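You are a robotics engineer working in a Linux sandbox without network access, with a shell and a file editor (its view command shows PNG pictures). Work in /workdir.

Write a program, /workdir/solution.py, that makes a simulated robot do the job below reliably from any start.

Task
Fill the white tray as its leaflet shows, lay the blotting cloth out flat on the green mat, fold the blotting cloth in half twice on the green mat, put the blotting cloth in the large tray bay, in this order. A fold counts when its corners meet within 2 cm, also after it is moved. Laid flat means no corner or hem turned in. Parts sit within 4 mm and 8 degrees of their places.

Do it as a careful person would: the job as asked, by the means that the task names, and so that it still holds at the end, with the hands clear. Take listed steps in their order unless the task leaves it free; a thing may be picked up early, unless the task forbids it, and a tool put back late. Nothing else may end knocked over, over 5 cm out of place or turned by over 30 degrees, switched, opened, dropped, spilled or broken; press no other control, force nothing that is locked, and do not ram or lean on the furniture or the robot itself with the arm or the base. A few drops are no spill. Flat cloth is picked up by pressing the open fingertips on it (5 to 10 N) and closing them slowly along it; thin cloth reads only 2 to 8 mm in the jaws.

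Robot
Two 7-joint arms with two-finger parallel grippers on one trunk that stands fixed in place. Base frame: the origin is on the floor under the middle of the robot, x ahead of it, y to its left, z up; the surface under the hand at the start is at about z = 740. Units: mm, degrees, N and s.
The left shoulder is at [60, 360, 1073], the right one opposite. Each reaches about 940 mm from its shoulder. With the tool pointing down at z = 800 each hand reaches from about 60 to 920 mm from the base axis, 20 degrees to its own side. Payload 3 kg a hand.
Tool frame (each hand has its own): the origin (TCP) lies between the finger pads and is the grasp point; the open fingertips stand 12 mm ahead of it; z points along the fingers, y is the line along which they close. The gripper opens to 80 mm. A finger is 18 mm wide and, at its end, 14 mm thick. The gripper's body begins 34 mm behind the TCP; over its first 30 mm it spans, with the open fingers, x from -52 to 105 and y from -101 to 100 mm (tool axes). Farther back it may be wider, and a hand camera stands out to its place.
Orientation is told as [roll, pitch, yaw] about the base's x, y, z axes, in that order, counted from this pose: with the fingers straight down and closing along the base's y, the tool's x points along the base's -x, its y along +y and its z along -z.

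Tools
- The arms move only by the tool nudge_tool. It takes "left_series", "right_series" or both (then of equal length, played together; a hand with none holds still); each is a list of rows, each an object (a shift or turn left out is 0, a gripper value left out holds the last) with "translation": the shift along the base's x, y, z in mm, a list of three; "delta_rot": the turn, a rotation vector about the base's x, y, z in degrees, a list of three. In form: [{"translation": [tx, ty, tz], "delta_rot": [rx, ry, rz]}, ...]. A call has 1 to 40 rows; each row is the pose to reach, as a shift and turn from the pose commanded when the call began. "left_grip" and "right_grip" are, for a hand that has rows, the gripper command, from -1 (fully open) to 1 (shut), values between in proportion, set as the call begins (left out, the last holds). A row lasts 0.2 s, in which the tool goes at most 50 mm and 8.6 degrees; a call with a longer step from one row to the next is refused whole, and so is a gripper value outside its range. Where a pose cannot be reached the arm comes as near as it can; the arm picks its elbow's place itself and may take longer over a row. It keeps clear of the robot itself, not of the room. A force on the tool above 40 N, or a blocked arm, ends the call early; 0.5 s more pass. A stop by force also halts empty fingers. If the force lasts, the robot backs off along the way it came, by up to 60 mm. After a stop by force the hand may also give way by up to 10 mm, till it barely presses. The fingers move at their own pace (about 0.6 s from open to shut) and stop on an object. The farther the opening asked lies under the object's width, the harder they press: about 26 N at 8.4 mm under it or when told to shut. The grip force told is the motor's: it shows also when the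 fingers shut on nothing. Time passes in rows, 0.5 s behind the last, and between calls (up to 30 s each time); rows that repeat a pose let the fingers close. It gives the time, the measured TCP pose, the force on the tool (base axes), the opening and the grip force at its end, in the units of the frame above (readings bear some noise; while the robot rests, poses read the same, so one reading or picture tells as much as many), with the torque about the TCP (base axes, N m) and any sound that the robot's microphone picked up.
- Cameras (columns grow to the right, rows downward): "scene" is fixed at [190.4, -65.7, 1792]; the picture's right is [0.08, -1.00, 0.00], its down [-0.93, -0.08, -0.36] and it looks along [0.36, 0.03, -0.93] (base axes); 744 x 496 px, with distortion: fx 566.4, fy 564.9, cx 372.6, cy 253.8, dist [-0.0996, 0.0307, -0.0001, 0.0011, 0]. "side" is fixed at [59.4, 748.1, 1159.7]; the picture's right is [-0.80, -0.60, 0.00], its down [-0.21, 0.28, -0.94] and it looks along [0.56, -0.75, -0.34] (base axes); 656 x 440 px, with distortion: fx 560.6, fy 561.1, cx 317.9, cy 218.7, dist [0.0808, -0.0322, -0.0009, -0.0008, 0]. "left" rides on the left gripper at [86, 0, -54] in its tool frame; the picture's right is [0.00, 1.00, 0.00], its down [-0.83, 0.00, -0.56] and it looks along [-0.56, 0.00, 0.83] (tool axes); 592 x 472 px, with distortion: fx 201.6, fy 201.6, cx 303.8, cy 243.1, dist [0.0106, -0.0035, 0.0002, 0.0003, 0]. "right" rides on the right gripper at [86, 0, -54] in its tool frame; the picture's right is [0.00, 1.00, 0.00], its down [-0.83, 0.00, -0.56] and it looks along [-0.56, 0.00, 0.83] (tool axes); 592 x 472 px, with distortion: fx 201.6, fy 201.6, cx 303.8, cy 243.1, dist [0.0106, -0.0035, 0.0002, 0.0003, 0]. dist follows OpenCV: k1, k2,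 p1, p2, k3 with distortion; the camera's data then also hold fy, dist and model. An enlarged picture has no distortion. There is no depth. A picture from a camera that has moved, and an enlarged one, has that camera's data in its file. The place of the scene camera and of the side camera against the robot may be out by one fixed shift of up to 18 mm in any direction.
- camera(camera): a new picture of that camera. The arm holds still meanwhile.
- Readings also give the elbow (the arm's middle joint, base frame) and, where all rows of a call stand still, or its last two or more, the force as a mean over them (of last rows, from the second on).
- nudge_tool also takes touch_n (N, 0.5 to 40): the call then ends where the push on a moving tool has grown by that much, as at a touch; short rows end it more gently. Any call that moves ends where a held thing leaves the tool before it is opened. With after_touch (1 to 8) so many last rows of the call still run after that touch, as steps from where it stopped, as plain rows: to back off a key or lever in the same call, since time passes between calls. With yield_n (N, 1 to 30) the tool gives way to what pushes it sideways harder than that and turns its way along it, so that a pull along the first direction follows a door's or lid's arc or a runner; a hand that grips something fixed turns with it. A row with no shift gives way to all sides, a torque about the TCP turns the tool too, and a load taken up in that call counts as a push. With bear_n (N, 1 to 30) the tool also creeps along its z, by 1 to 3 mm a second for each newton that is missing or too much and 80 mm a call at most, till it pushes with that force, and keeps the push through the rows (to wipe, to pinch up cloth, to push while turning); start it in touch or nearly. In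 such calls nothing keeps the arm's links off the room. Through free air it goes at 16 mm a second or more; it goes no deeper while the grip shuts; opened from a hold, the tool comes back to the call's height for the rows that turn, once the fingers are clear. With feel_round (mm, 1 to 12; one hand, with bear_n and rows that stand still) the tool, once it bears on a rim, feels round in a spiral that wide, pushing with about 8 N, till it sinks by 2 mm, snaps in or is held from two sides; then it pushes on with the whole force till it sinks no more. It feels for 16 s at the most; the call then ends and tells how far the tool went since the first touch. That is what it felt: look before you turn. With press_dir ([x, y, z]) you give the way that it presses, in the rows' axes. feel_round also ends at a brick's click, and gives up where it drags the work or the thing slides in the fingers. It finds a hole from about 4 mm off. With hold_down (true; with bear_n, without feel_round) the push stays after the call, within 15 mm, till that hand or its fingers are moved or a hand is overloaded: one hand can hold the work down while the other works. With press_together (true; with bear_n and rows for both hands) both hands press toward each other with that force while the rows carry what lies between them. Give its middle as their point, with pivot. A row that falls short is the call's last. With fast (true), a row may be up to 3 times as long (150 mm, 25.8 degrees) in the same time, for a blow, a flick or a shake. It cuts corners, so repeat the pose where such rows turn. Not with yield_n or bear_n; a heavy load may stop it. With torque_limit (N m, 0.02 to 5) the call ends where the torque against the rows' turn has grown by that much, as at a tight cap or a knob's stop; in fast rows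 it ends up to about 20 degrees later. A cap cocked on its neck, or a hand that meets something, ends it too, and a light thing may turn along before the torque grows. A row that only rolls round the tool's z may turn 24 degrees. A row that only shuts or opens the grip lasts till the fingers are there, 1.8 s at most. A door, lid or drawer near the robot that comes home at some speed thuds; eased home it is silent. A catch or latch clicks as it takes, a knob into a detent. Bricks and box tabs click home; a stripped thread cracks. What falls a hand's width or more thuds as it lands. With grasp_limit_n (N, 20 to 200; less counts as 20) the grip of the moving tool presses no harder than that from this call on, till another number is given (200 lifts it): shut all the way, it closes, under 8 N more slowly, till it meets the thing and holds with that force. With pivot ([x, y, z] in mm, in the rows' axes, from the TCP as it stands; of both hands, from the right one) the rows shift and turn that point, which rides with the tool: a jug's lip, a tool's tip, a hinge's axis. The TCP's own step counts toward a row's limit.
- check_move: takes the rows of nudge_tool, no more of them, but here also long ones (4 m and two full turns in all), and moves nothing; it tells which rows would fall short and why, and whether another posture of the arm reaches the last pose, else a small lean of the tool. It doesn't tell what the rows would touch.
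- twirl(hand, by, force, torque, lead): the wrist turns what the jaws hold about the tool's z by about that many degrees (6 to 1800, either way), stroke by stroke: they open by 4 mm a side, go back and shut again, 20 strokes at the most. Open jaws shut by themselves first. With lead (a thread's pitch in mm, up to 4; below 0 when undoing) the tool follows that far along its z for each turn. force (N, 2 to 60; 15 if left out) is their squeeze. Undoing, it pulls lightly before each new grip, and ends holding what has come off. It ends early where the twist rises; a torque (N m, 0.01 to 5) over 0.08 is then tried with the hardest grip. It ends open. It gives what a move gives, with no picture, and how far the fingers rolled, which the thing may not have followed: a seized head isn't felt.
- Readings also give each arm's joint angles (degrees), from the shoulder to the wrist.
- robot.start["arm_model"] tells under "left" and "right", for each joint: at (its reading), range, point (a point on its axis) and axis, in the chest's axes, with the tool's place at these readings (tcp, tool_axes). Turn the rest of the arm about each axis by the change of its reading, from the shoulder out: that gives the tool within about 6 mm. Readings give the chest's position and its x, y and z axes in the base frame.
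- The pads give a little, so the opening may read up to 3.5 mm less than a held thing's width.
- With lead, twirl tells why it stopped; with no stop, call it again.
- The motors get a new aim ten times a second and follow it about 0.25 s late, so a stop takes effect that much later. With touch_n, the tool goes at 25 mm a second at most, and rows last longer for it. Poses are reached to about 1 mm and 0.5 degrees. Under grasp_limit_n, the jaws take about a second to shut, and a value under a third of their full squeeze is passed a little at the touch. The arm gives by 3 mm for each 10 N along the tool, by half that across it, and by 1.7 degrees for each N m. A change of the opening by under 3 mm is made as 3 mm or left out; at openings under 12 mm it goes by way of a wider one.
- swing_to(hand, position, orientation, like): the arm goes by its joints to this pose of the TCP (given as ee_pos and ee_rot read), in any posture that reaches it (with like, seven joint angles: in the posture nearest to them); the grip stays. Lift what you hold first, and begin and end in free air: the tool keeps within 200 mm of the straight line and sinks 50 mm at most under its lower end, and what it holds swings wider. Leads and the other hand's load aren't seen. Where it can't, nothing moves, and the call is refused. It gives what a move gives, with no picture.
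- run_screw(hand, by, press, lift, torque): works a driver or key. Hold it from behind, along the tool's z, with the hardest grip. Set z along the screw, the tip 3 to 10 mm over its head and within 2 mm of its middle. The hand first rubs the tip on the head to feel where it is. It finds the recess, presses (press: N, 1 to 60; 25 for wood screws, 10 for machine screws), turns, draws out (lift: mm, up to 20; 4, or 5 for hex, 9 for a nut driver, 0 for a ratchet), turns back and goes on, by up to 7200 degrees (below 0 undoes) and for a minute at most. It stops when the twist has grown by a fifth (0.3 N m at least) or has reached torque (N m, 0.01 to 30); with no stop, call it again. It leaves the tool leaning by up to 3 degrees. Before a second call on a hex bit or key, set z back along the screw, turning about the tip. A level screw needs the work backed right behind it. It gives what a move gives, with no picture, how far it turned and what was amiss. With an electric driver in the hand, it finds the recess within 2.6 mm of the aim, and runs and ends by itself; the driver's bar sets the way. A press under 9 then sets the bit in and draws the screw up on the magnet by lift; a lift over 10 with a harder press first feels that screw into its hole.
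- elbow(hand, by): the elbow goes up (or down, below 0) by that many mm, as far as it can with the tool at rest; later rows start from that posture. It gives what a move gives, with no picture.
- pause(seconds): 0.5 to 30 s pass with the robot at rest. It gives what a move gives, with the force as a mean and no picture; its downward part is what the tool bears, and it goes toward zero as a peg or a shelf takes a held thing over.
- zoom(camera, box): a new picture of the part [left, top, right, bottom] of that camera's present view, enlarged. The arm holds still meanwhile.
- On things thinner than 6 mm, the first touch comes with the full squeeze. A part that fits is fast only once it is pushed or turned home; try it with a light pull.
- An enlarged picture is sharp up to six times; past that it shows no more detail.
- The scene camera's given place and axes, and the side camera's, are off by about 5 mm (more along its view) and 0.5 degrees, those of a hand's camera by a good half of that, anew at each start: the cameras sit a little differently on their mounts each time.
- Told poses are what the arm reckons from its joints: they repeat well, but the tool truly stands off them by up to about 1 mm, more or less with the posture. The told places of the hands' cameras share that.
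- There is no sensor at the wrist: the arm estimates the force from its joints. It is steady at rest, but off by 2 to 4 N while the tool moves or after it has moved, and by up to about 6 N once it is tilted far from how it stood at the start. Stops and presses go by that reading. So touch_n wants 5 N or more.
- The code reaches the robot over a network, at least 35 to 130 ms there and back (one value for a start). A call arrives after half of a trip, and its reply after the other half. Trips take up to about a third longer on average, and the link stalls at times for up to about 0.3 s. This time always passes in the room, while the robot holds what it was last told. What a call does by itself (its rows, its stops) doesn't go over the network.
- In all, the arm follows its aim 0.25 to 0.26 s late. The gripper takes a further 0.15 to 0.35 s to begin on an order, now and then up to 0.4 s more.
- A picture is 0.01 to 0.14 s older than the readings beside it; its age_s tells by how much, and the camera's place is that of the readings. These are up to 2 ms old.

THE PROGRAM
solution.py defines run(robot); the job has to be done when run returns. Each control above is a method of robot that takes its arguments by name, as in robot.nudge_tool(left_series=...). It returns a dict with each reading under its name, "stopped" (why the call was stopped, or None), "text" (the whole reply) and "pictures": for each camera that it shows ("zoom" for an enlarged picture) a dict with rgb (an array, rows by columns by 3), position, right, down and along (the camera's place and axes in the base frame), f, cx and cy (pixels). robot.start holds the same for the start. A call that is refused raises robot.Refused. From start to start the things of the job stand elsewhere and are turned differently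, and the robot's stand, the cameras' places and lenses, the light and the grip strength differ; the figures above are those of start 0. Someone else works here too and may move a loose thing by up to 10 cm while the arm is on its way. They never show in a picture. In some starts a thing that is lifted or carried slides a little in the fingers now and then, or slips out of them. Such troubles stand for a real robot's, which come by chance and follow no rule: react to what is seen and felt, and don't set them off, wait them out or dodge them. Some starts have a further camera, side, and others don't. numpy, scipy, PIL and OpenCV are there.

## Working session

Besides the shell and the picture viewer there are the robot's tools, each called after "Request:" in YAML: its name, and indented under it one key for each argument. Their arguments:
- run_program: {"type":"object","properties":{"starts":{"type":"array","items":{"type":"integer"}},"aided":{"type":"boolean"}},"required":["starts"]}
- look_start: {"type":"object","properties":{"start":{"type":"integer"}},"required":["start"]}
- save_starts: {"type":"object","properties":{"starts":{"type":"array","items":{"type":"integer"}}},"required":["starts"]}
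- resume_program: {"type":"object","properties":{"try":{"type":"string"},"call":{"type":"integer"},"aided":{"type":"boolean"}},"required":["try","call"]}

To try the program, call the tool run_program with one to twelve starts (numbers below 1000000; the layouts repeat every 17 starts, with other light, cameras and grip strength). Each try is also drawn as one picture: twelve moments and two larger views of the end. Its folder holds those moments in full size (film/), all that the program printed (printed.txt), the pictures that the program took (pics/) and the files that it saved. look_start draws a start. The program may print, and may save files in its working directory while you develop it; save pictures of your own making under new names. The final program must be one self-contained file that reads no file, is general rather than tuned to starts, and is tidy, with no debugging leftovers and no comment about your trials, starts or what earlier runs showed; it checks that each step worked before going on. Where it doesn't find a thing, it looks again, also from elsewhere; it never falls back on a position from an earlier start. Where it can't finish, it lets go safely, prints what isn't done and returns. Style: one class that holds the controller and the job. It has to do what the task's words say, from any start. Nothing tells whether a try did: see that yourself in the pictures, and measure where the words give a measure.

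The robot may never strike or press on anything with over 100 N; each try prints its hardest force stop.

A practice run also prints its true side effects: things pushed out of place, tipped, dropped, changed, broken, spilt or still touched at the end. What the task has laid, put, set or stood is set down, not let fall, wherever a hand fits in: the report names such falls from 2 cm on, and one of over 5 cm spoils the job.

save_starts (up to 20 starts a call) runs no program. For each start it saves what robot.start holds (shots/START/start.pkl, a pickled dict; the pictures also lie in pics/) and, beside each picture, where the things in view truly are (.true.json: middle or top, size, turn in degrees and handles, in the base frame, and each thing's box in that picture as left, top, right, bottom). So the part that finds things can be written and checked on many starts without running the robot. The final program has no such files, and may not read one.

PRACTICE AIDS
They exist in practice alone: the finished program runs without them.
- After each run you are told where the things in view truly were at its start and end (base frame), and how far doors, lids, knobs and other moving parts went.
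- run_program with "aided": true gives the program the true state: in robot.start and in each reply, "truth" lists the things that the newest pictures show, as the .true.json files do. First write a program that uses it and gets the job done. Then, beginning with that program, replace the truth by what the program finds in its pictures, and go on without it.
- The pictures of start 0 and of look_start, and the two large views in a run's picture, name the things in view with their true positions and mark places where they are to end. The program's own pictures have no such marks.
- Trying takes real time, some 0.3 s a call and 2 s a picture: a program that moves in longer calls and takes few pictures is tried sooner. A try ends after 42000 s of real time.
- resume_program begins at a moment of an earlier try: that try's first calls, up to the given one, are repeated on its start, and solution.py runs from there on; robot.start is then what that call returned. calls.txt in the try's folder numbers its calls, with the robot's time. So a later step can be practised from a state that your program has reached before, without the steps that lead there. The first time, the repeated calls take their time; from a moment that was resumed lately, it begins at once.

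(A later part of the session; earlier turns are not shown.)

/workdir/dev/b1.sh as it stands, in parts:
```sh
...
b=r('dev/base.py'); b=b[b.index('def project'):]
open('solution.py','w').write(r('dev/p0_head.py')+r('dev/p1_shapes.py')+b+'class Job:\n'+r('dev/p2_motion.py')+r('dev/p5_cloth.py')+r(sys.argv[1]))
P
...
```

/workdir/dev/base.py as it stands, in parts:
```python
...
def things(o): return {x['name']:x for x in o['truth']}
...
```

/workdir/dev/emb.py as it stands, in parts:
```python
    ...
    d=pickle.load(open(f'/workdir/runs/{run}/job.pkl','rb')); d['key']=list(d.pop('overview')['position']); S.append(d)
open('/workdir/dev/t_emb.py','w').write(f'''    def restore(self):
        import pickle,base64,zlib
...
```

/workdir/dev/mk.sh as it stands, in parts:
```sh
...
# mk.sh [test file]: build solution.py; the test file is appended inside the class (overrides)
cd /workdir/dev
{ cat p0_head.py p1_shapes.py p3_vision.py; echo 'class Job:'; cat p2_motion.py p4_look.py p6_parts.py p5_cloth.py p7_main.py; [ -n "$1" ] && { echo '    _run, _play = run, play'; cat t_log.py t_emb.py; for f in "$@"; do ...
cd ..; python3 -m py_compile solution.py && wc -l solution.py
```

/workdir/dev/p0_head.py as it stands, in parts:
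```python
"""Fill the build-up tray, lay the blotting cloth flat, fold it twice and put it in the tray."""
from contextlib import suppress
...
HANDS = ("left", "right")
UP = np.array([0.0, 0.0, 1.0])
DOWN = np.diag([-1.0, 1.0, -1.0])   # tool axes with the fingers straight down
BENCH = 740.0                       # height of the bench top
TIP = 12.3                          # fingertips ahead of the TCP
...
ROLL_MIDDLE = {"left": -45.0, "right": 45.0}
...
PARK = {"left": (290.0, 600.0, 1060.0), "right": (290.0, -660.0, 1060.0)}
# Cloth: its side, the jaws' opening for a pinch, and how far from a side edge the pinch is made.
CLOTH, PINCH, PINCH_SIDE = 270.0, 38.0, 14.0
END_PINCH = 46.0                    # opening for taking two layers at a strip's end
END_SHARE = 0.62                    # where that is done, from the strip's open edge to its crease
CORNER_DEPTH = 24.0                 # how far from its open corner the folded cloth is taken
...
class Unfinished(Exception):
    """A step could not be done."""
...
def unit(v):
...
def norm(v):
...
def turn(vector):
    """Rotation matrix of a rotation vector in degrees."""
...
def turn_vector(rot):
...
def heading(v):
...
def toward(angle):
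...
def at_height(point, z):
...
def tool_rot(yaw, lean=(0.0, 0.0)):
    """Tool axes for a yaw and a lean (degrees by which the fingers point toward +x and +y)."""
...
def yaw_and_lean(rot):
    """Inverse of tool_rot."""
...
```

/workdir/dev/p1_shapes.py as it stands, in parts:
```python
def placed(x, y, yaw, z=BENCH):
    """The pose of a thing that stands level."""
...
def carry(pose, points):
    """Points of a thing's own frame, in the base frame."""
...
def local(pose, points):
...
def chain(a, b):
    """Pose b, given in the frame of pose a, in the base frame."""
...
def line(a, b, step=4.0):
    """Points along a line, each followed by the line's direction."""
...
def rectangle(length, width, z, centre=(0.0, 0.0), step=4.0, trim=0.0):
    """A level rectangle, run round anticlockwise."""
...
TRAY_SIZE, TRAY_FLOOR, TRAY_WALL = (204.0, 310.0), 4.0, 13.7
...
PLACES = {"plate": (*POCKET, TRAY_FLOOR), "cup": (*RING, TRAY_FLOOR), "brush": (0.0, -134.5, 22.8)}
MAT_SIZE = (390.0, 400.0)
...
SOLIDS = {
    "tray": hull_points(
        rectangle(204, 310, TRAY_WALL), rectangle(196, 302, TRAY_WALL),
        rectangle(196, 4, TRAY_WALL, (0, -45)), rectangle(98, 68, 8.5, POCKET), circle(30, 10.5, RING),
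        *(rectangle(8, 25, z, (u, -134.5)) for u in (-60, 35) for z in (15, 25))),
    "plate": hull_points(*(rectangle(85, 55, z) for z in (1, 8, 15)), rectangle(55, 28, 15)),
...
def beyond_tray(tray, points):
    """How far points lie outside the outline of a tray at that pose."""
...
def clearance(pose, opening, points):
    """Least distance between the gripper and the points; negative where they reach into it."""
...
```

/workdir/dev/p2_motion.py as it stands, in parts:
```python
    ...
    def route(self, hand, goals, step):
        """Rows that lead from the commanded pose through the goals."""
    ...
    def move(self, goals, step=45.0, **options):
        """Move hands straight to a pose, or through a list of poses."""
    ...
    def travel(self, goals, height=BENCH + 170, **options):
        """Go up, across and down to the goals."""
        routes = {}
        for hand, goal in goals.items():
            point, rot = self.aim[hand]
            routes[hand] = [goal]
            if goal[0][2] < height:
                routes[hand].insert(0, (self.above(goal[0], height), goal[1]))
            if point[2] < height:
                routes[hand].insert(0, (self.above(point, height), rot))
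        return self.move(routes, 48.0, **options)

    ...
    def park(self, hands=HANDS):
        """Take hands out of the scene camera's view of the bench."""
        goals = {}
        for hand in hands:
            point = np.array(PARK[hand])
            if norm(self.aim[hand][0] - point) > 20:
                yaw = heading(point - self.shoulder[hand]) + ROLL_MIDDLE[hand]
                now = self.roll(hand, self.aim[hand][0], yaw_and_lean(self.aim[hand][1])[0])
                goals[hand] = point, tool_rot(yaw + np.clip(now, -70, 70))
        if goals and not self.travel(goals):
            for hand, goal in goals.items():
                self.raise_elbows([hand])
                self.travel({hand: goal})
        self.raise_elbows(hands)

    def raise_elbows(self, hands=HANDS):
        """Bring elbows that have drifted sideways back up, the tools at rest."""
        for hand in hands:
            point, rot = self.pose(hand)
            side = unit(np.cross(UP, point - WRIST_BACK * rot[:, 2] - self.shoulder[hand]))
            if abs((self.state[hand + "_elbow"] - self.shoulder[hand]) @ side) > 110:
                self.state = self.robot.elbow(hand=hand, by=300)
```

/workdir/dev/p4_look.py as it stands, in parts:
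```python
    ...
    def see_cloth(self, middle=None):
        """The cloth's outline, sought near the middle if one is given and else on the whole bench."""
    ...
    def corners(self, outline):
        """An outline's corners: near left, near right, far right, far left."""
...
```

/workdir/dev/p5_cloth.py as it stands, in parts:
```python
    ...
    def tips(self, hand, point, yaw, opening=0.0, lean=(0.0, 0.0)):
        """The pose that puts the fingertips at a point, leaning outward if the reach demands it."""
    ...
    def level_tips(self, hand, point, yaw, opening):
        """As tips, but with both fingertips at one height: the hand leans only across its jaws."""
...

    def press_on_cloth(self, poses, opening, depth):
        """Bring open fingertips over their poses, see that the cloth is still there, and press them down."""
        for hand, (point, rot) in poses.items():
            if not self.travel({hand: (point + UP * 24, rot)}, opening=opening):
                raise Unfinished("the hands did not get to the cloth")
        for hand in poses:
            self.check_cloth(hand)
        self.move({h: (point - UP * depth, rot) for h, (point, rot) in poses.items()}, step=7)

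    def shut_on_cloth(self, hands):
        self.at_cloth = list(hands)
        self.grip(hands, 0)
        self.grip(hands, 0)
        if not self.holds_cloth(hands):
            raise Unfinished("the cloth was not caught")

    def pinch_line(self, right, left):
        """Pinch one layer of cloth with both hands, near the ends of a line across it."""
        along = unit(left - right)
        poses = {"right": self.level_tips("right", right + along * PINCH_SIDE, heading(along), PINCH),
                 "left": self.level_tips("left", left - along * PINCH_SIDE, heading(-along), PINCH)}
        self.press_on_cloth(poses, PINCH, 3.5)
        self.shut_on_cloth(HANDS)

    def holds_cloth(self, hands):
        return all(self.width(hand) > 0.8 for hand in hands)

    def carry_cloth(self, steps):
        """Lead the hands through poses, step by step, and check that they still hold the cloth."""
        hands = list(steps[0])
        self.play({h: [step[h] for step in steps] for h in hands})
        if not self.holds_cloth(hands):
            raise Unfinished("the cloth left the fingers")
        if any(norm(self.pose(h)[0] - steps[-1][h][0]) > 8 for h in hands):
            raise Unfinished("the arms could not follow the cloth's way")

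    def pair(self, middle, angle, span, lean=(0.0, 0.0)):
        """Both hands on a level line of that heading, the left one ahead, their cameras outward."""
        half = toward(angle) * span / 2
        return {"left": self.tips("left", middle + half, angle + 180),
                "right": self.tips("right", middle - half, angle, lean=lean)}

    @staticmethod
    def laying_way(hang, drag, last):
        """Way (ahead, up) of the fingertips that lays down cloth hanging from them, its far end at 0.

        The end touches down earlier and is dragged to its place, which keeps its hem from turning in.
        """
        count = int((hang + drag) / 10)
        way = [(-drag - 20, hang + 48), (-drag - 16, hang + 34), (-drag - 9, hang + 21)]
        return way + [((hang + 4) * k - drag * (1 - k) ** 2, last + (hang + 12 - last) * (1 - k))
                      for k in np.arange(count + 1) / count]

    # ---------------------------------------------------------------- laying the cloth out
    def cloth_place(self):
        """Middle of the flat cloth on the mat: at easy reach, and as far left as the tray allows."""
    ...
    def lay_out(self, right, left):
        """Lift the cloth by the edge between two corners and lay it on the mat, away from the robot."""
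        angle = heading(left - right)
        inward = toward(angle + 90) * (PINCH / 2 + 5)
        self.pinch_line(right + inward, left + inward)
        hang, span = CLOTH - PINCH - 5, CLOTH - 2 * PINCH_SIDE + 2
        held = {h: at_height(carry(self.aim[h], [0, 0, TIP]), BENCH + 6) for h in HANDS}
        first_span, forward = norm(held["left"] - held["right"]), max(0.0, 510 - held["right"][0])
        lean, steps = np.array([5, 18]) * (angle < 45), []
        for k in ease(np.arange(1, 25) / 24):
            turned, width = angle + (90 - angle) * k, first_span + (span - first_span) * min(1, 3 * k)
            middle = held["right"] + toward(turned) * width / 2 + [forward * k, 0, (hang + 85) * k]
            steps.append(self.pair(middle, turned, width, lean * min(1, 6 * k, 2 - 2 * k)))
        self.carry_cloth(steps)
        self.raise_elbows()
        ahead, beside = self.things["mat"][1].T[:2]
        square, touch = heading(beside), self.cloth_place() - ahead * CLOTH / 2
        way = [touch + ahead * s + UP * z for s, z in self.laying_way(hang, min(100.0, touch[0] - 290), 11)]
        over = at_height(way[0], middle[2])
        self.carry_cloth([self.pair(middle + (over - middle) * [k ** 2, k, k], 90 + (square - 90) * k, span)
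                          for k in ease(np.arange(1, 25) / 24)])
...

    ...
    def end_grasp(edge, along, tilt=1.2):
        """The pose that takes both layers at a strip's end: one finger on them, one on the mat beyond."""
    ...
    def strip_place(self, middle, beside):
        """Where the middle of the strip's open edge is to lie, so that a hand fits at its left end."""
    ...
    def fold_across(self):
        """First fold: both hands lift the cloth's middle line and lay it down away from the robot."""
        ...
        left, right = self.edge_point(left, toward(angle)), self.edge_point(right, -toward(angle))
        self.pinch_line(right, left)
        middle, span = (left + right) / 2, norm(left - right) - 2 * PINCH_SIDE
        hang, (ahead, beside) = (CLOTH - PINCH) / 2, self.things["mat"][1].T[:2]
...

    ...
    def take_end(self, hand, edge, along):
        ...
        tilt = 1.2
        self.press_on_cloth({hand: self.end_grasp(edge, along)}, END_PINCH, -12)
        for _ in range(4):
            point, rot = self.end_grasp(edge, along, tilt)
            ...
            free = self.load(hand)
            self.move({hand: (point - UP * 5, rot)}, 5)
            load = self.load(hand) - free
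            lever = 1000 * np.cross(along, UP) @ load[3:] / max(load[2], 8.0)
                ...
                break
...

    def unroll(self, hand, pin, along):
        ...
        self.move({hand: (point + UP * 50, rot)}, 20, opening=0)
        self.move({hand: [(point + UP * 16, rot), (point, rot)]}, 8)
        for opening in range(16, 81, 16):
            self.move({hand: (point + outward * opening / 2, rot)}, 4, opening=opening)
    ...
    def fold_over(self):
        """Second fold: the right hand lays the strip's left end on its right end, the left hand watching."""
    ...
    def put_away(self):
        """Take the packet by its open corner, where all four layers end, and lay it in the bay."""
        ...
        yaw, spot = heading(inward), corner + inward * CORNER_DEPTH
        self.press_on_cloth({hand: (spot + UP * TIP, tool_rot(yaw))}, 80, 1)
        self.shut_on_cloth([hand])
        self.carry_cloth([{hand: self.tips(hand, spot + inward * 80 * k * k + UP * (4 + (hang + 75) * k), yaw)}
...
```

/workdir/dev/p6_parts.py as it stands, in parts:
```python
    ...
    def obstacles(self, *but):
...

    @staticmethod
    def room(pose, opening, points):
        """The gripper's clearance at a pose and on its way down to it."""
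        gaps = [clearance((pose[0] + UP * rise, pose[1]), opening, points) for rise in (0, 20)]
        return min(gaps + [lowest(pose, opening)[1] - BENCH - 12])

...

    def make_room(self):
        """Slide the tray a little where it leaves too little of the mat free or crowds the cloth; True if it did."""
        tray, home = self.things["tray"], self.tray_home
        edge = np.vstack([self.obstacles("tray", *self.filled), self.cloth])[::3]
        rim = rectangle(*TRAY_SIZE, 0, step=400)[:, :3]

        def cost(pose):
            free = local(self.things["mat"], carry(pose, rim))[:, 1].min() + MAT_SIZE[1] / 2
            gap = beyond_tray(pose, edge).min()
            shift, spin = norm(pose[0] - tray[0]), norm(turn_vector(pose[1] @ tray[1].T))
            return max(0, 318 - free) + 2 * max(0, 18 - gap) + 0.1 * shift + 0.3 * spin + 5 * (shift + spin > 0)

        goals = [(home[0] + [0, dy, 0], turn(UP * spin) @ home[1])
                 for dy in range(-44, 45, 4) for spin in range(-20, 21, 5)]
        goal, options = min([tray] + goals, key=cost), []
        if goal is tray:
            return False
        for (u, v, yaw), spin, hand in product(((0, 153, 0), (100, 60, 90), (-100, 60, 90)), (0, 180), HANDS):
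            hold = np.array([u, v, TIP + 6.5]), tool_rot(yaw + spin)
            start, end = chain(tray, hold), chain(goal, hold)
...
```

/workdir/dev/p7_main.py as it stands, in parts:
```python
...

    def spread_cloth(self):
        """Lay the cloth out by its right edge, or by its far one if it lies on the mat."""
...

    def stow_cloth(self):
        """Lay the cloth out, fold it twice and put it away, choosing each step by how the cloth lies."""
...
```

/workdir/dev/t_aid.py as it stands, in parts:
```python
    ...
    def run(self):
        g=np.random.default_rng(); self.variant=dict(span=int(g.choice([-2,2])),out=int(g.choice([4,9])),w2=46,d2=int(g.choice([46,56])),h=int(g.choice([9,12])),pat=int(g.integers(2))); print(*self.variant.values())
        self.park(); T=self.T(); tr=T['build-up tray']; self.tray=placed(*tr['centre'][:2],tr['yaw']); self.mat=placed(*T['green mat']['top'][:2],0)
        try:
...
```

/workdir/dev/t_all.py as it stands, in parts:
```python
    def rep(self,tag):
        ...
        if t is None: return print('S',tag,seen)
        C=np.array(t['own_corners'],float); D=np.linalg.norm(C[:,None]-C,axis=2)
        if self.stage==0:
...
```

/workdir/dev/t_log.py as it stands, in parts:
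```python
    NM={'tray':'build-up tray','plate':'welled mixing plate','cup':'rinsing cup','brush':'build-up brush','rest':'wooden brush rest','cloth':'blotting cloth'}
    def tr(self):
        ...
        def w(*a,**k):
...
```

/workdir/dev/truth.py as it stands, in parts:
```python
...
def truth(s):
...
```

```bash
cd /workdir; python3 - <<'E'
def sub(p,a,b):
    s=open(p).read(); assert s.count(a)==1,(p,a,s.count(a)); open(p,'w').write(s.replace(a,b))
p='dev/p2_motion.py'
sub(p,'''                self.travel({hand: goal})
        self.raise_elbows(hands)
''','''                self.travel({hand: goal})
        for hand in hands:
            self.untwist(hand)

    def untwist(self, hand):
        """Swing an arm whose shoulder has twisted back to its plain posture, the tool ending where it is."""
        point, rot = self.pose(hand)
        if abs(self.state[hand + "_joint angles"][2]) > 25 and point[2] > BENCH + 250:
            sign, bearing = (-1 if hand == "left" else 1), heading(point - self.shoulder[hand])
            roll = self.roll(hand, point, yaw_and_lean(rot)[0]) + ROLL_MIDDLE[hand]
            with suppress(self.robot.Refused):
                self.state = self.robot.swing_to(
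                    hand=hand, position=self.state[hand + "_ee_pos"], orientation=self.state[hand + "_ee_rot"],
                    like=[sign * bearing, -35, 0, 155, 0, 60, -sign * roll])
                self.aim[hand] = self.pose(hand)
''')
sub(p,'''                routes[hand].insert(0, (self.above(goal[0], height), goal[1]))''','''                routes[hand].insert(0, (at_height(goal[0], height), goal[1]))''')
sub(p,'''                routes[hand].insert(0, (self.above(point, height), rot))''','''                routes[hand].insert(0, (at_height(point, height), rot))''')
sub(p,'''    @staticmethod
    def above(point, height):
        return at_height(point, height)

''','')
p='dev/p5_cloth.py'
s=open(p).read()
i=s.index('    def press_on_cloth'); j=s.index('    def shut_on_cloth')
s=s[:i]+'''    def press(self, poses, depth):
        """Lower hands to their poses and by that depth beyond, so slowly at the end that they don't knock."""
        heights = np.linspace(8, -depth, int((8 + depth) / 2.5) + 2)
        paths = {h: self.route(h, [(point + UP * 10, rot)], 8) + [(point + UP * z, rot) for z in heights]
                 for h, (point, rot) in poses.items()}
        if not self.play(paths):
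            raise Unfinished("something stopped the hands on their way down")

    def reach_cloth(self, poses, opening):
        """Bring open fingertips over their poses and see that the cloth is still there."""
        for hand, (point, rot) in poses.items():
            if not self.travel({hand: (point + UP * 24, rot)}, opening=opening):
                raise Unfinished("the hands did not get to the cloth")
        for hand in poses:
            self.check_cloth(hand)

'''+s[j:]
i=s.index('    def pinch_line'); j=s.index('    def holds_cloth')
s=s[:i]+'''    def line_grasp(self, right, left, inset=0.0):
        """Poses for both hands near the ends of a line across the cloth, or by that inset beside it."""
        along = unit(left - right)
        inward = np.cross(UP, along) * inset
        return {"right": self.level_tips("right", right + inward + along * PINCH_SIDE, heading(along), PINCH),
                "left": self.level_tips("left", left + inward - along * PINCH_SIDE, heading(-along), PINCH)}

    def pinch(self, poses):
        """Pinch one layer of cloth with both hands."""
        self.reach_cloth(poses, PINCH)
        self.press(poses, 3.5)
        self.shut_on_cloth(HANDS)

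'''+s[j:]
i=s.index('        hands = list(steps[0])'); j=s.index('    @staticmethod\n    def laying_way')
s=s[:i]+'''        hands = list(steps[0])
        for _ in range(3):
            self.play({h: [step[h] for step in steps] for h in hands})
            if not self.holds_cloth(hands):
                raise Unfinished("the cloth left the fingers")
            gaps = [max(norm(self.pose(h)[0] - step[h][0]) for h in hands) for step in steps]
            if gaps[-1] < 8:
                return
            steps = steps[int(np.argmin(gaps)):]
            self.raise_elbows(hands)
        raise Unfinished("the arms could not follow the cloth's way")

    def trailing(self, hand, point, yaw, lean=(0.0, 0.0)):
        """As tips, but near the arm's own base the hand leans so that its wrist stays farther out."""
        out = (point - self.shoulder[hand])[:2]
        return self.tips(hand, point, yaw, lean=lean - unit(out) * np.clip(0.15 * (440 - norm(out)), 0, 34))

    def pair(self, middle, angle, span, lean=(0.0, 0.0)):
        """Both hands on a level line of that heading, the left one ahead, their cameras outward."""
        half = toward(angle) * span / 2
        return {"left": self.trailing("left", middle + half, angle + 180),
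                "right": self.trailing("right", middle - half, angle, lean)}

'''+s[j:]
open(p,'w').write(s)
sub(p,'''        inward = toward(angle + 90) * (PINCH / 2 + 5)
        self.pinch_line(right + inward, left + inward)
        hang, span = CLOTH - PINCH - 5, ''','''        self.pinch(self.line_grasp(right, left, PINCH / 2 + HEM))
        hang, span = CLOTH - PINCH - HEM, ''')
sub(p,"        self.pinch_line(right, left)\n","        self.pinch(self.line_grasp(right, left))\n")
sub(p,'''        self.press_on_cloth({hand: self.end_grasp(edge, along)}, END_PINCH, -12)
''','''        self.reach_cloth({hand: self.end_grasp(edge, along)}, END_PINCH)
''')
sub(p,'''            self.move({hand: (point - UP * 5, rot)}, 5)
''','''            self.move({hand: (point - UP * 5, rot)}, 2.5)
''')
sub(p,'''        self.move({hand: [(point + UP * 16, rot), (point, rot)]}, 8)
''','''        self.press({hand: (point, rot)}, 0)
''')
sub(p,'''        self.press_on_cloth({hand: (spot + UP * TIP, tool_rot(yaw))}, 80, 1)
''','''        grasp = {hand: (spot + UP * TIP, tool_rot(yaw))}
        self.reach_cloth(grasp, 80)
        self.press(grasp, 1)
''')
sub('dev/p0_head.py','''CLOTH, PINCH, PINCH_SIDE = 270.0, 38.0, 14.0
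''','''CLOTH, PINCH, PINCH_SIDE = 270.0, 38.0, 14.0
HEM = 5.0                           # cloth left outside the jaws when an edge is pinched
''')
# make_room
p='dev/p6_parts.py'
s=open(p).read()
i=s.index('    def make_room'); j=s.index('        if goal is tray:')
s=s[:i]+'''    def make_room(self):
        """Slide the tray a little where it leaves too little room for the work; True if it did."""
        tray, home, mat = self.things["tray"], self.tray_home, self.things["mat"]
        loose = np.vstack([self.obstacles("tray", *self.filled), self.cloth])[::3]
        rim, cup = rectangle(*TRAY_SIZE, 0, step=400)[:, :3], SOLIDS["cup"] + PLACES["cup"]
        pinches = self.line_grasp(*self.cloth_edge(), PINCH / 2 + HEM).values()

        def cost(pose):
            free = local(mat, carry(pose, rim))[:, 1].min() + MAT_SIZE[1] / 2
            gap = beyond_tray(pose, loose).min()
            room = min(clearance(pinch, PINCH, carry(pose, cup)) for pinch in pinches)
            shift, spin = norm(pose[0] - tray[0]), norm(turn_vector(pose[1] @ tray[1].T))
            return (max(0, 318 - free) + 2 * max(0, 18 - gap) + 4 * max(0, 7 - room)
                    + 0.1 * shift + 0.3 * spin + 5 * (shift + spin > 0))

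        goals = [(home[0] + [dx, dy, 0], turn(UP * spin) @ home[1]) for dx in (0, -12, -24, 12)
                 for dy in range(-44, 45, 4) for spin in range(-20, 21, 5) if np.hypot(dx, dy) < 45]
        goal, options = min([tray] + goals, key=cost), []
'''+s[j:]
open(p,'w').write(s)
p='dev/p7_main.py'
s=open(p).read()
i=s.index('    def spread_cloth'); j=s.index('    def stow_cloth')
s=s[:i]+'''    def cloth_edge(self):
        """The corners to lift the cloth by: those of its right edge, or of its far one once it is on the mat."""
        _, near_right, far_right, far_left = self.corners(self.cloth)
        return (near_right, far_right) if local(self.things["mat"], near_right)[1] > 60 else (far_right, far_left)

    def spread_cloth(self):
        if self.make_room():
            self.see_cloth()
        self.lay_out(*self.cloth_edge())

'''+s[j:]
open(p,'w').write(s)
E
cat > dev/offc.py <<'E'
# offline: clearances of all cloth moves against the filled tray, for all layouts
import sys,pickle,time,numpy as np
sys.path.insert(0,'/workdir/dev')
from truth import truth
r=lambda n:open('/workdir/dev/'+n).read()
exec(r('p0_head.py')+r('p1_shapes.py')+r('p3_vision.py')+'class Job:\n'+r('p2_motion.py')+r('p4_look.py')+r('p5_cloth.py')+r('p6_parts.py')+r('p7_main.py'))
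np.set_printoptions(precision=0,suppress=True)
def quad(C): return np.vstack([line(C[i],C[(i+1)%len(C)],1)[:,:3] for i in range(len(C))])
def box(c,dx,dy): return quad([c+[-dx,dy,0],c+[-dx,-dy,0],c+[dx,-dy,0],c+[dx,dy,0]])
class Mock(Job):
    def __init__(s,i):
        T=truth(i); s.shoulder={"left":np.array([60,360,1073.]),"right":np.array([60,-360,1073.])}
        s.aim={h:(np.array(PARK[h]),DOWN) for h in HANDS}; s.w={h:80 for h in HANDS}; s.filled=[]; s.low={}
        m=T['green mat']; s.things={'mat':placed(*(m.get('centre') or m.get('top'))[:2],0)}
        for k,n in dict(tray='build-up tray',plate='welled mixing plate',cup='rinsing cup',brush='build-up brush',rest='wooden brush rest').items():
            if n in T: s.things[k]=placed(*T[n]['centre'][:2],T[n]['yaw'])
        s.tray_home=s.things['tray']; C=np.array(T['blotting cloth']['own_corners'],float); C[:,2]=740
        s.cloth=quad([C[0],C[1],C[2],C[2]+toward(heading(C[2]-C[1])+90)*140]); s.tag=None
    def pose(s,h): return s.aim[h]
    def width(s,h): return 2.0
    def play(s,paths,opening=None,**o):
        for h,P in paths.items():
            if opening is not None: s.w[h]=opening
            if s.tag:
                pts=s.obstacles()
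                g=min(clearance(p,s.w[h],pts) for p in P); s.low[s.tag+h[0]]=min(s.low.get(s.tag+h[0],99),round(g))
            s.aim[h]=P[-1]
        return True
    def raise_elbows(s,*a): pass
    def untwist(s,*a): pass
    def check_cloth(s,h): pass
    def look(s,h): return None
    def still_there(s,*a): return True
    def load(s,h): return np.zeros(6)
    def hover(s,hand,thing,pose,*a): return pose
    def lower(s,*a): return 0
if __name__=='__main__':
  cloth_end=lambda *a:0.0
  import io,contextlib
  for i in range(17):
    J=Mock(i); t0=J.things['tray']; J.make_room(); t=J.things['tray']
    for k in PLACES: J.things[k]=chain(t,(np.array(PLACES[k]),np.eye(3)))
    J.filled=list(PLACES); again=J.make_room(); J.park()
    with contextlib.redirect_stdout(io.StringIO()):
        J.tag='lay'; J.lay_out(*J.cloth_edge()); J.park(); c=J.cloth_place(); J.cloth=box(c+[10,0,0],135,135)
        J.tag='f1'; p=J.strip_place(c,np.array([0,1.,0])); J.fold_across(); J.park(); J.cloth=box(p+[67,0,0],67,138)
        J.tag='f2'; J.fold_over(); J.park(); J.cloth=box(p+[67,-69,0],67,69)
        J.tag='bay'; J.put_away()
    free=local(J.things['mat'],carry(t,SOLIDS['tray']))[:,1].min()+200
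    print(i,'slide',(t[0]-t0[0])[:2],round(turn_vector(t[1]@t0[1].T)[2]),again,'free',round(free),'flat',c[:2],'strip',p[:2],{k:v for k,v in J.low.items() if v<9})
E
time python3 dev/offc.py
```

```text
0 slide [  0. -12.] 0 False free 336 flat [ 511. -286.] strip [ 425. -286.] {'layl': 4, 'bayr': 8}
1 slide [ 0. 24.] -20 False free 320 flat [ 561. -352.] strip [ 475. -348.] {'layr': 7, 'f2r': 4, 'bayr': 8}Traceback (most recent call last):
  File "/workdir/dev/offc.py", line 43, in <module>
    J.filled=list(PLACES); again=J.make_room(); J.park()
                                 ~~~~~~~~~~~^^
  File "<string>", line 1335, in make_room
  File "<string>", line 1113, in obstacles
    return _nx.concatenate(arrs, 0, dtype=dtype, casting=casting)
           ~~~~~~~~~~~~~~~^^^^^^^^^^^^^^^^^^^^^^^^^^^^^^^^^^^^^^^
ValueError: need at least one array to concatenate

real	0m1.992s
user	0m2.051s
sys	0m0.069s
```

```bash
cd /workdir; sed -i "s/        s.tray_home=s.things\['tray'\];/        s.things['leaflet']=placed(*(s.things['mat'][0][:2]+[255,430]),0); s.tray_home=s.things['tray'];/" dev/offc.py; python3 dev/offc.py
```

```text
0 slide [  0. -12.] 0 False free 336 flat [ 511. -286.] strip [ 425. -286.] {'layl': 4, 'bayr': 8}
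1 slide [ 0. 24.] -20 False free 320 flat [ 561. -352.] strip [ 475. -348.] {'layr': 7, 'f2r': 4, 'bayr': 8}
2 slide [ 0. 16.] -15 False free 319 flat [ 561. -353.] strip [ 475. -353.] {'layl': -7, 'f2r': 4, 'bayr': 8}
3 slide [ 0. 44.] 5 False free 303 flat [ 499. -412.] strip [ 450. -400.] {'f2r': 6, 'bayr': 8}
4 slide [0. 0.] 0 False free 395 flat [ 561. -227.] strip [ 485. -227.] {'f2r': 8, 'bayr': 6}
5 slide [0. 0.] 0 False free 329 flat [ 511. -293.] strip [ 425. -291.] {'bayr': 8}
6 slide [0. 0.] 0 False free 357 flat [ 561. -215.] strip [ 475. -215.] {'f2r': 6, 'bayr': 6}
7 slide [ 0. 44.] -20 False free 303 flat [ 561. -412.] strip [ 495. -410.] {'layl': -6, 'f2r': 1, 'bayr': 8}
8 slide [0. 0.] 0 False free 391 flat [ 511. -231.] strip [ 425. -231.] {'f2r': 7, 'bayr': 6}
9 slide [ 0. 44.] 10 False free 314 flat [ 561. -358.] strip [ 475. -350.] {'layl': -7, 'f2r': 3, 'bayr': 8}
10 slide [-12. -20.] 0 False free 386 flat [ 511. -336.] strip [ 425. -336.] {'layl': 7, 'f2r': 7, 'bayr': 8}
11 slide [0. 0.] 0 False free 315 flat [ 561. -307.] strip [ 475. -297.] {'layl': -2, 'f2r': 4, 'bayr': 8}
12 slide [ 0. 20.] 10 False free 321 flat [ 511. -251.] strip [ 425. -241.] {'f2r': 3, 'bayr': 8}
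13 slide [-24.  24.] -20 False free 309 flat [ 500. -262.] strip [ 420. -258.] {'f1l': 6, 'f2r': 7, 'bayr': 8}
14 slide [0. 0.] 0 False free 435 flat [ 511. -305.] strip [ 425. -305.] {'bayr': 6}
15 slide [0. 0.] 0 False free 332 flat [ 511. -440.] strip [ 425. -440.] {'layl': -7, 'f2r': 5, 'bayr': 8}
16 slide [0. 0.] 0 False free 312 flat [ 511. -260.] strip [ 425. -258.] {'f2r': 4, 'bayr': 8}
```

```bash
cd /workdir; cat > /tmp/a.py <<'E'
import sys; sys.path.insert(0,'/workdir/dev')
from offc import *
import offc
for i in (0,2,7,9,11,15):
    J=Mock(i); J.make_room(); t=J.things['tray']
    for k in PLACES: J.things[k]=chain(t,(np.array(PLACES[k]),np.eye(3)))
    J.park(); P=[]; pl=J.play
    def play(paths,opening=None,**o):
        pl(paths,opening); P.extend((p,J.w['left']) for p in paths.get('left',[])); return True
    J.play=play; J.lay_out(*J.cloth_edge()); pts=J.obstacles()
    g=[clearance(p,w,pts) for p,w in P]; k=int(np.argmin(g)); p,w=P[k]
    q=min(pts,key=lambda x:clearance(p,w,x[None]))
    print(i,round(g[k]),k,len(P),'n<3',sum(x<3 for x in g),p[0],yaw_and_lean(p[1]),w,'pt',q,local(p,q),'cup',J.things['cup'][0])
E
python3 /tmp/a.py
```

```text
0 4 34 144 n<3 0 [642. 222. 749.] (178.2267032844392, array([0., 0.])) 38.0 pt [634. 179. 754.] [-7. 43. -5.] cup [582. 113. 744.]
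2 -7 135 145 n<3 21 [ 648. -226.  756.] (-90.00000000000001, array([ 14., -14.])) 42 pt [ 629. -111.  794.] [102.  -7. -67.] cup [ 640. -115.  744.]
7 -6 139 146 n<3 21 [ 662. -281.  759.] (-90.00000000000001, array([ 30., -33.])) 42 pt [ 548. -248.  754.] [ 14. -97. -66.] cup [527. -10. 744.]
9 -7 130 146 n<3 21 [ 634. -233.  756.] (-90.00000000000001, array([ 15., -14.])) 28 pt [ 628. -129.  794.] [ 91.   7. -62.] cup [ 629. -117.  744.]
11 -2 136 145 n<3 17 [ 655. -182.  753.] (-90.00000000000001, array([ 6., -5.])) 42 pt [639. -70. 794.] [108. -12. -52.] cup [650. -66. 744.]
15 -7 127 144 n<3 24 [ 586. -313.  759.] (-90.00000000000001, array([ 24., -30.])) 28 pt [ 564. -193.  759.] [101.  -7. -66.] cup [ 635. -197.  744.]
```

```bash
cd /workdir; ls -d runs/03[1-4]_* | tr '\n' ' '; for f in runs/03[34]_start{7,15,9,3}/printed.txt; do [ -f $f ] && { echo $f; head -c 500 $f; }; done
```

```text
runs/031_start0 runs/031_start1 runs/031_start10 runs/031_start12 runs/031_start13 runs/031_start15 runs/031_start16 runs/031_start3 runs/031_start4 runs/031_start6 runs/031_start7 runs/031_start9 runs/032_start7 runs/033_start0 runs/033_start1 runs/033_start10 runs/033_start13 runs/033_start15 runs/033_start3 runs/033_start6 runs/033_start7 runs/034_start0 runs/034_start10 runs/034_start12 runs/034_start15 runs/034_start3 runs/034_start6 runs/034_start7 runs/034_start9 runs/033_start7/printed.txt
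1 42 48 40
wanted [561.0, -408.0]
flat (0.95, [271, 272, 219, 259], 756.0, [572.0, -410.0])
fold1 ([-8.0, -6.0, 0.0], [11.0, -16.0, 4.0])
w 0.0
the cloth left the fingers [23.8, 0.0] [[290.0, 600.0, 1060.0], [547.0, -510.0, 766.0]] None []
runs/034_start7/printed.txt
2 4 46 56 9 0
wanted [561.0, -412.0]
flat (0.98, [272, 274, 267, 264], 749.0, [561.0, -414.0])
strip -30 10 8 -13
fold1 ([-5.0, 3.0, -1.0], [-2.0, -5.0, 0.0])
w 3.6
fold2 (12, [[-1, 2, -5], [3, -1, -4], [-1, -5, 5], [-1, 3, 3]], 767.0)
w 4.0
bay (13, [[2, 0, -4], [3, 2, -4], [-4, -5, 0], [-2, 4, 8]], 764.0)
runs/033_start15/printed.txt
0 52 56 20
elbow right [10. 21. 41.]
wanted [511.0, -437.0]
flat (0.95, [264, 259, 269, 265], 766.0, [520.0, -437.0])
fold1 ([-1.0, 2.0, -1.0], [-3.0, -6.0, 0.0])
w 0.0
the cloth left the fingers [24.2, 0.0] [[290.0, 600.0, 1060.0], [496.0, -533.0, 766.0]] None []
runs/034_start15/printed.txt
-2 9 46 46 9 0
wanted [511.0, -448.0]
flat (0.99, [270, 276, 269, 263], 748.0, [514.0, -443.0])
strip 30 -2 5 -20
fold1 ([-7.0, 6.0, -1.0], [-2.0, 0.0, -1.0])
w 7.1
fold2 (27, [[1, 7, -4], [7, 1, -3], [-2, -15, -4], [-5, 6, 12]], 767.0)
stop
w 3.0
bay (26, [[2, -2, -4], [-2, -4, -6], [1, -4, -2], [0, 12, 14]], 773.0)
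runs/034_start9/printed.txt
-2 9 46 56 12 0
wanted [561.0, -359.0]
flat (0.97, [269, 277, 263, 264], 748.0, [557.0, -360.0])
strip 30 6 13 -12
fold1 ([-6.0, 8.0, -1.0], [1.0, -1.0, 0.0])
w 3.0
fold2 (21, [[-4, 8, -7], [2, 1, -6], [2, -8, 5], [1, 0, 8]], 756.0)
w 3.6
bay (23, [[3, 6, -8], [-1, 3, -8], [-7, -6, 9], [5, -3, 8]], 768.0)
runs/033_start3/printed.txt
1 52 48 20
elbow right [-11. -41. -18.]
elbow left [-36. -39. -10.]
wanted [499.0, -408.0]
flat (0.96, [269, 272, 263, 266], 749.0, [499.0, -409.0])
fold1 ([-3.0, 6.0, 0.0], [-4.0, -7.0, 0.0])
w 0.0
the cloth left the fingers [24.1, 0.0] [[290.0, 600.0, 1060.0], [485.0, -510.0, 765.0]] None []
runs/034_start3/printed.txt
-2 4 46 46 12 0
wanted [499.0, -412.0]
flat (0.98, [272, 276, 265, 267], 749.0, [496.0, -413.0])
strip 30 0 5 -3
fold1 ([-6.0, 6.0, 0.0], [-5.0, -4.0, 0.0])
w 3.0
fold2 (13, [[-4, 4, -4], [3, -2, -4], [1, -6, 2], [-1, 4, 6]], 764.0)
stop
w 4.2
bay (15, [[1, 2, -5], [-1, -2, -5], [0, -6, 1], [1, 6, 8]], 763.0)
```

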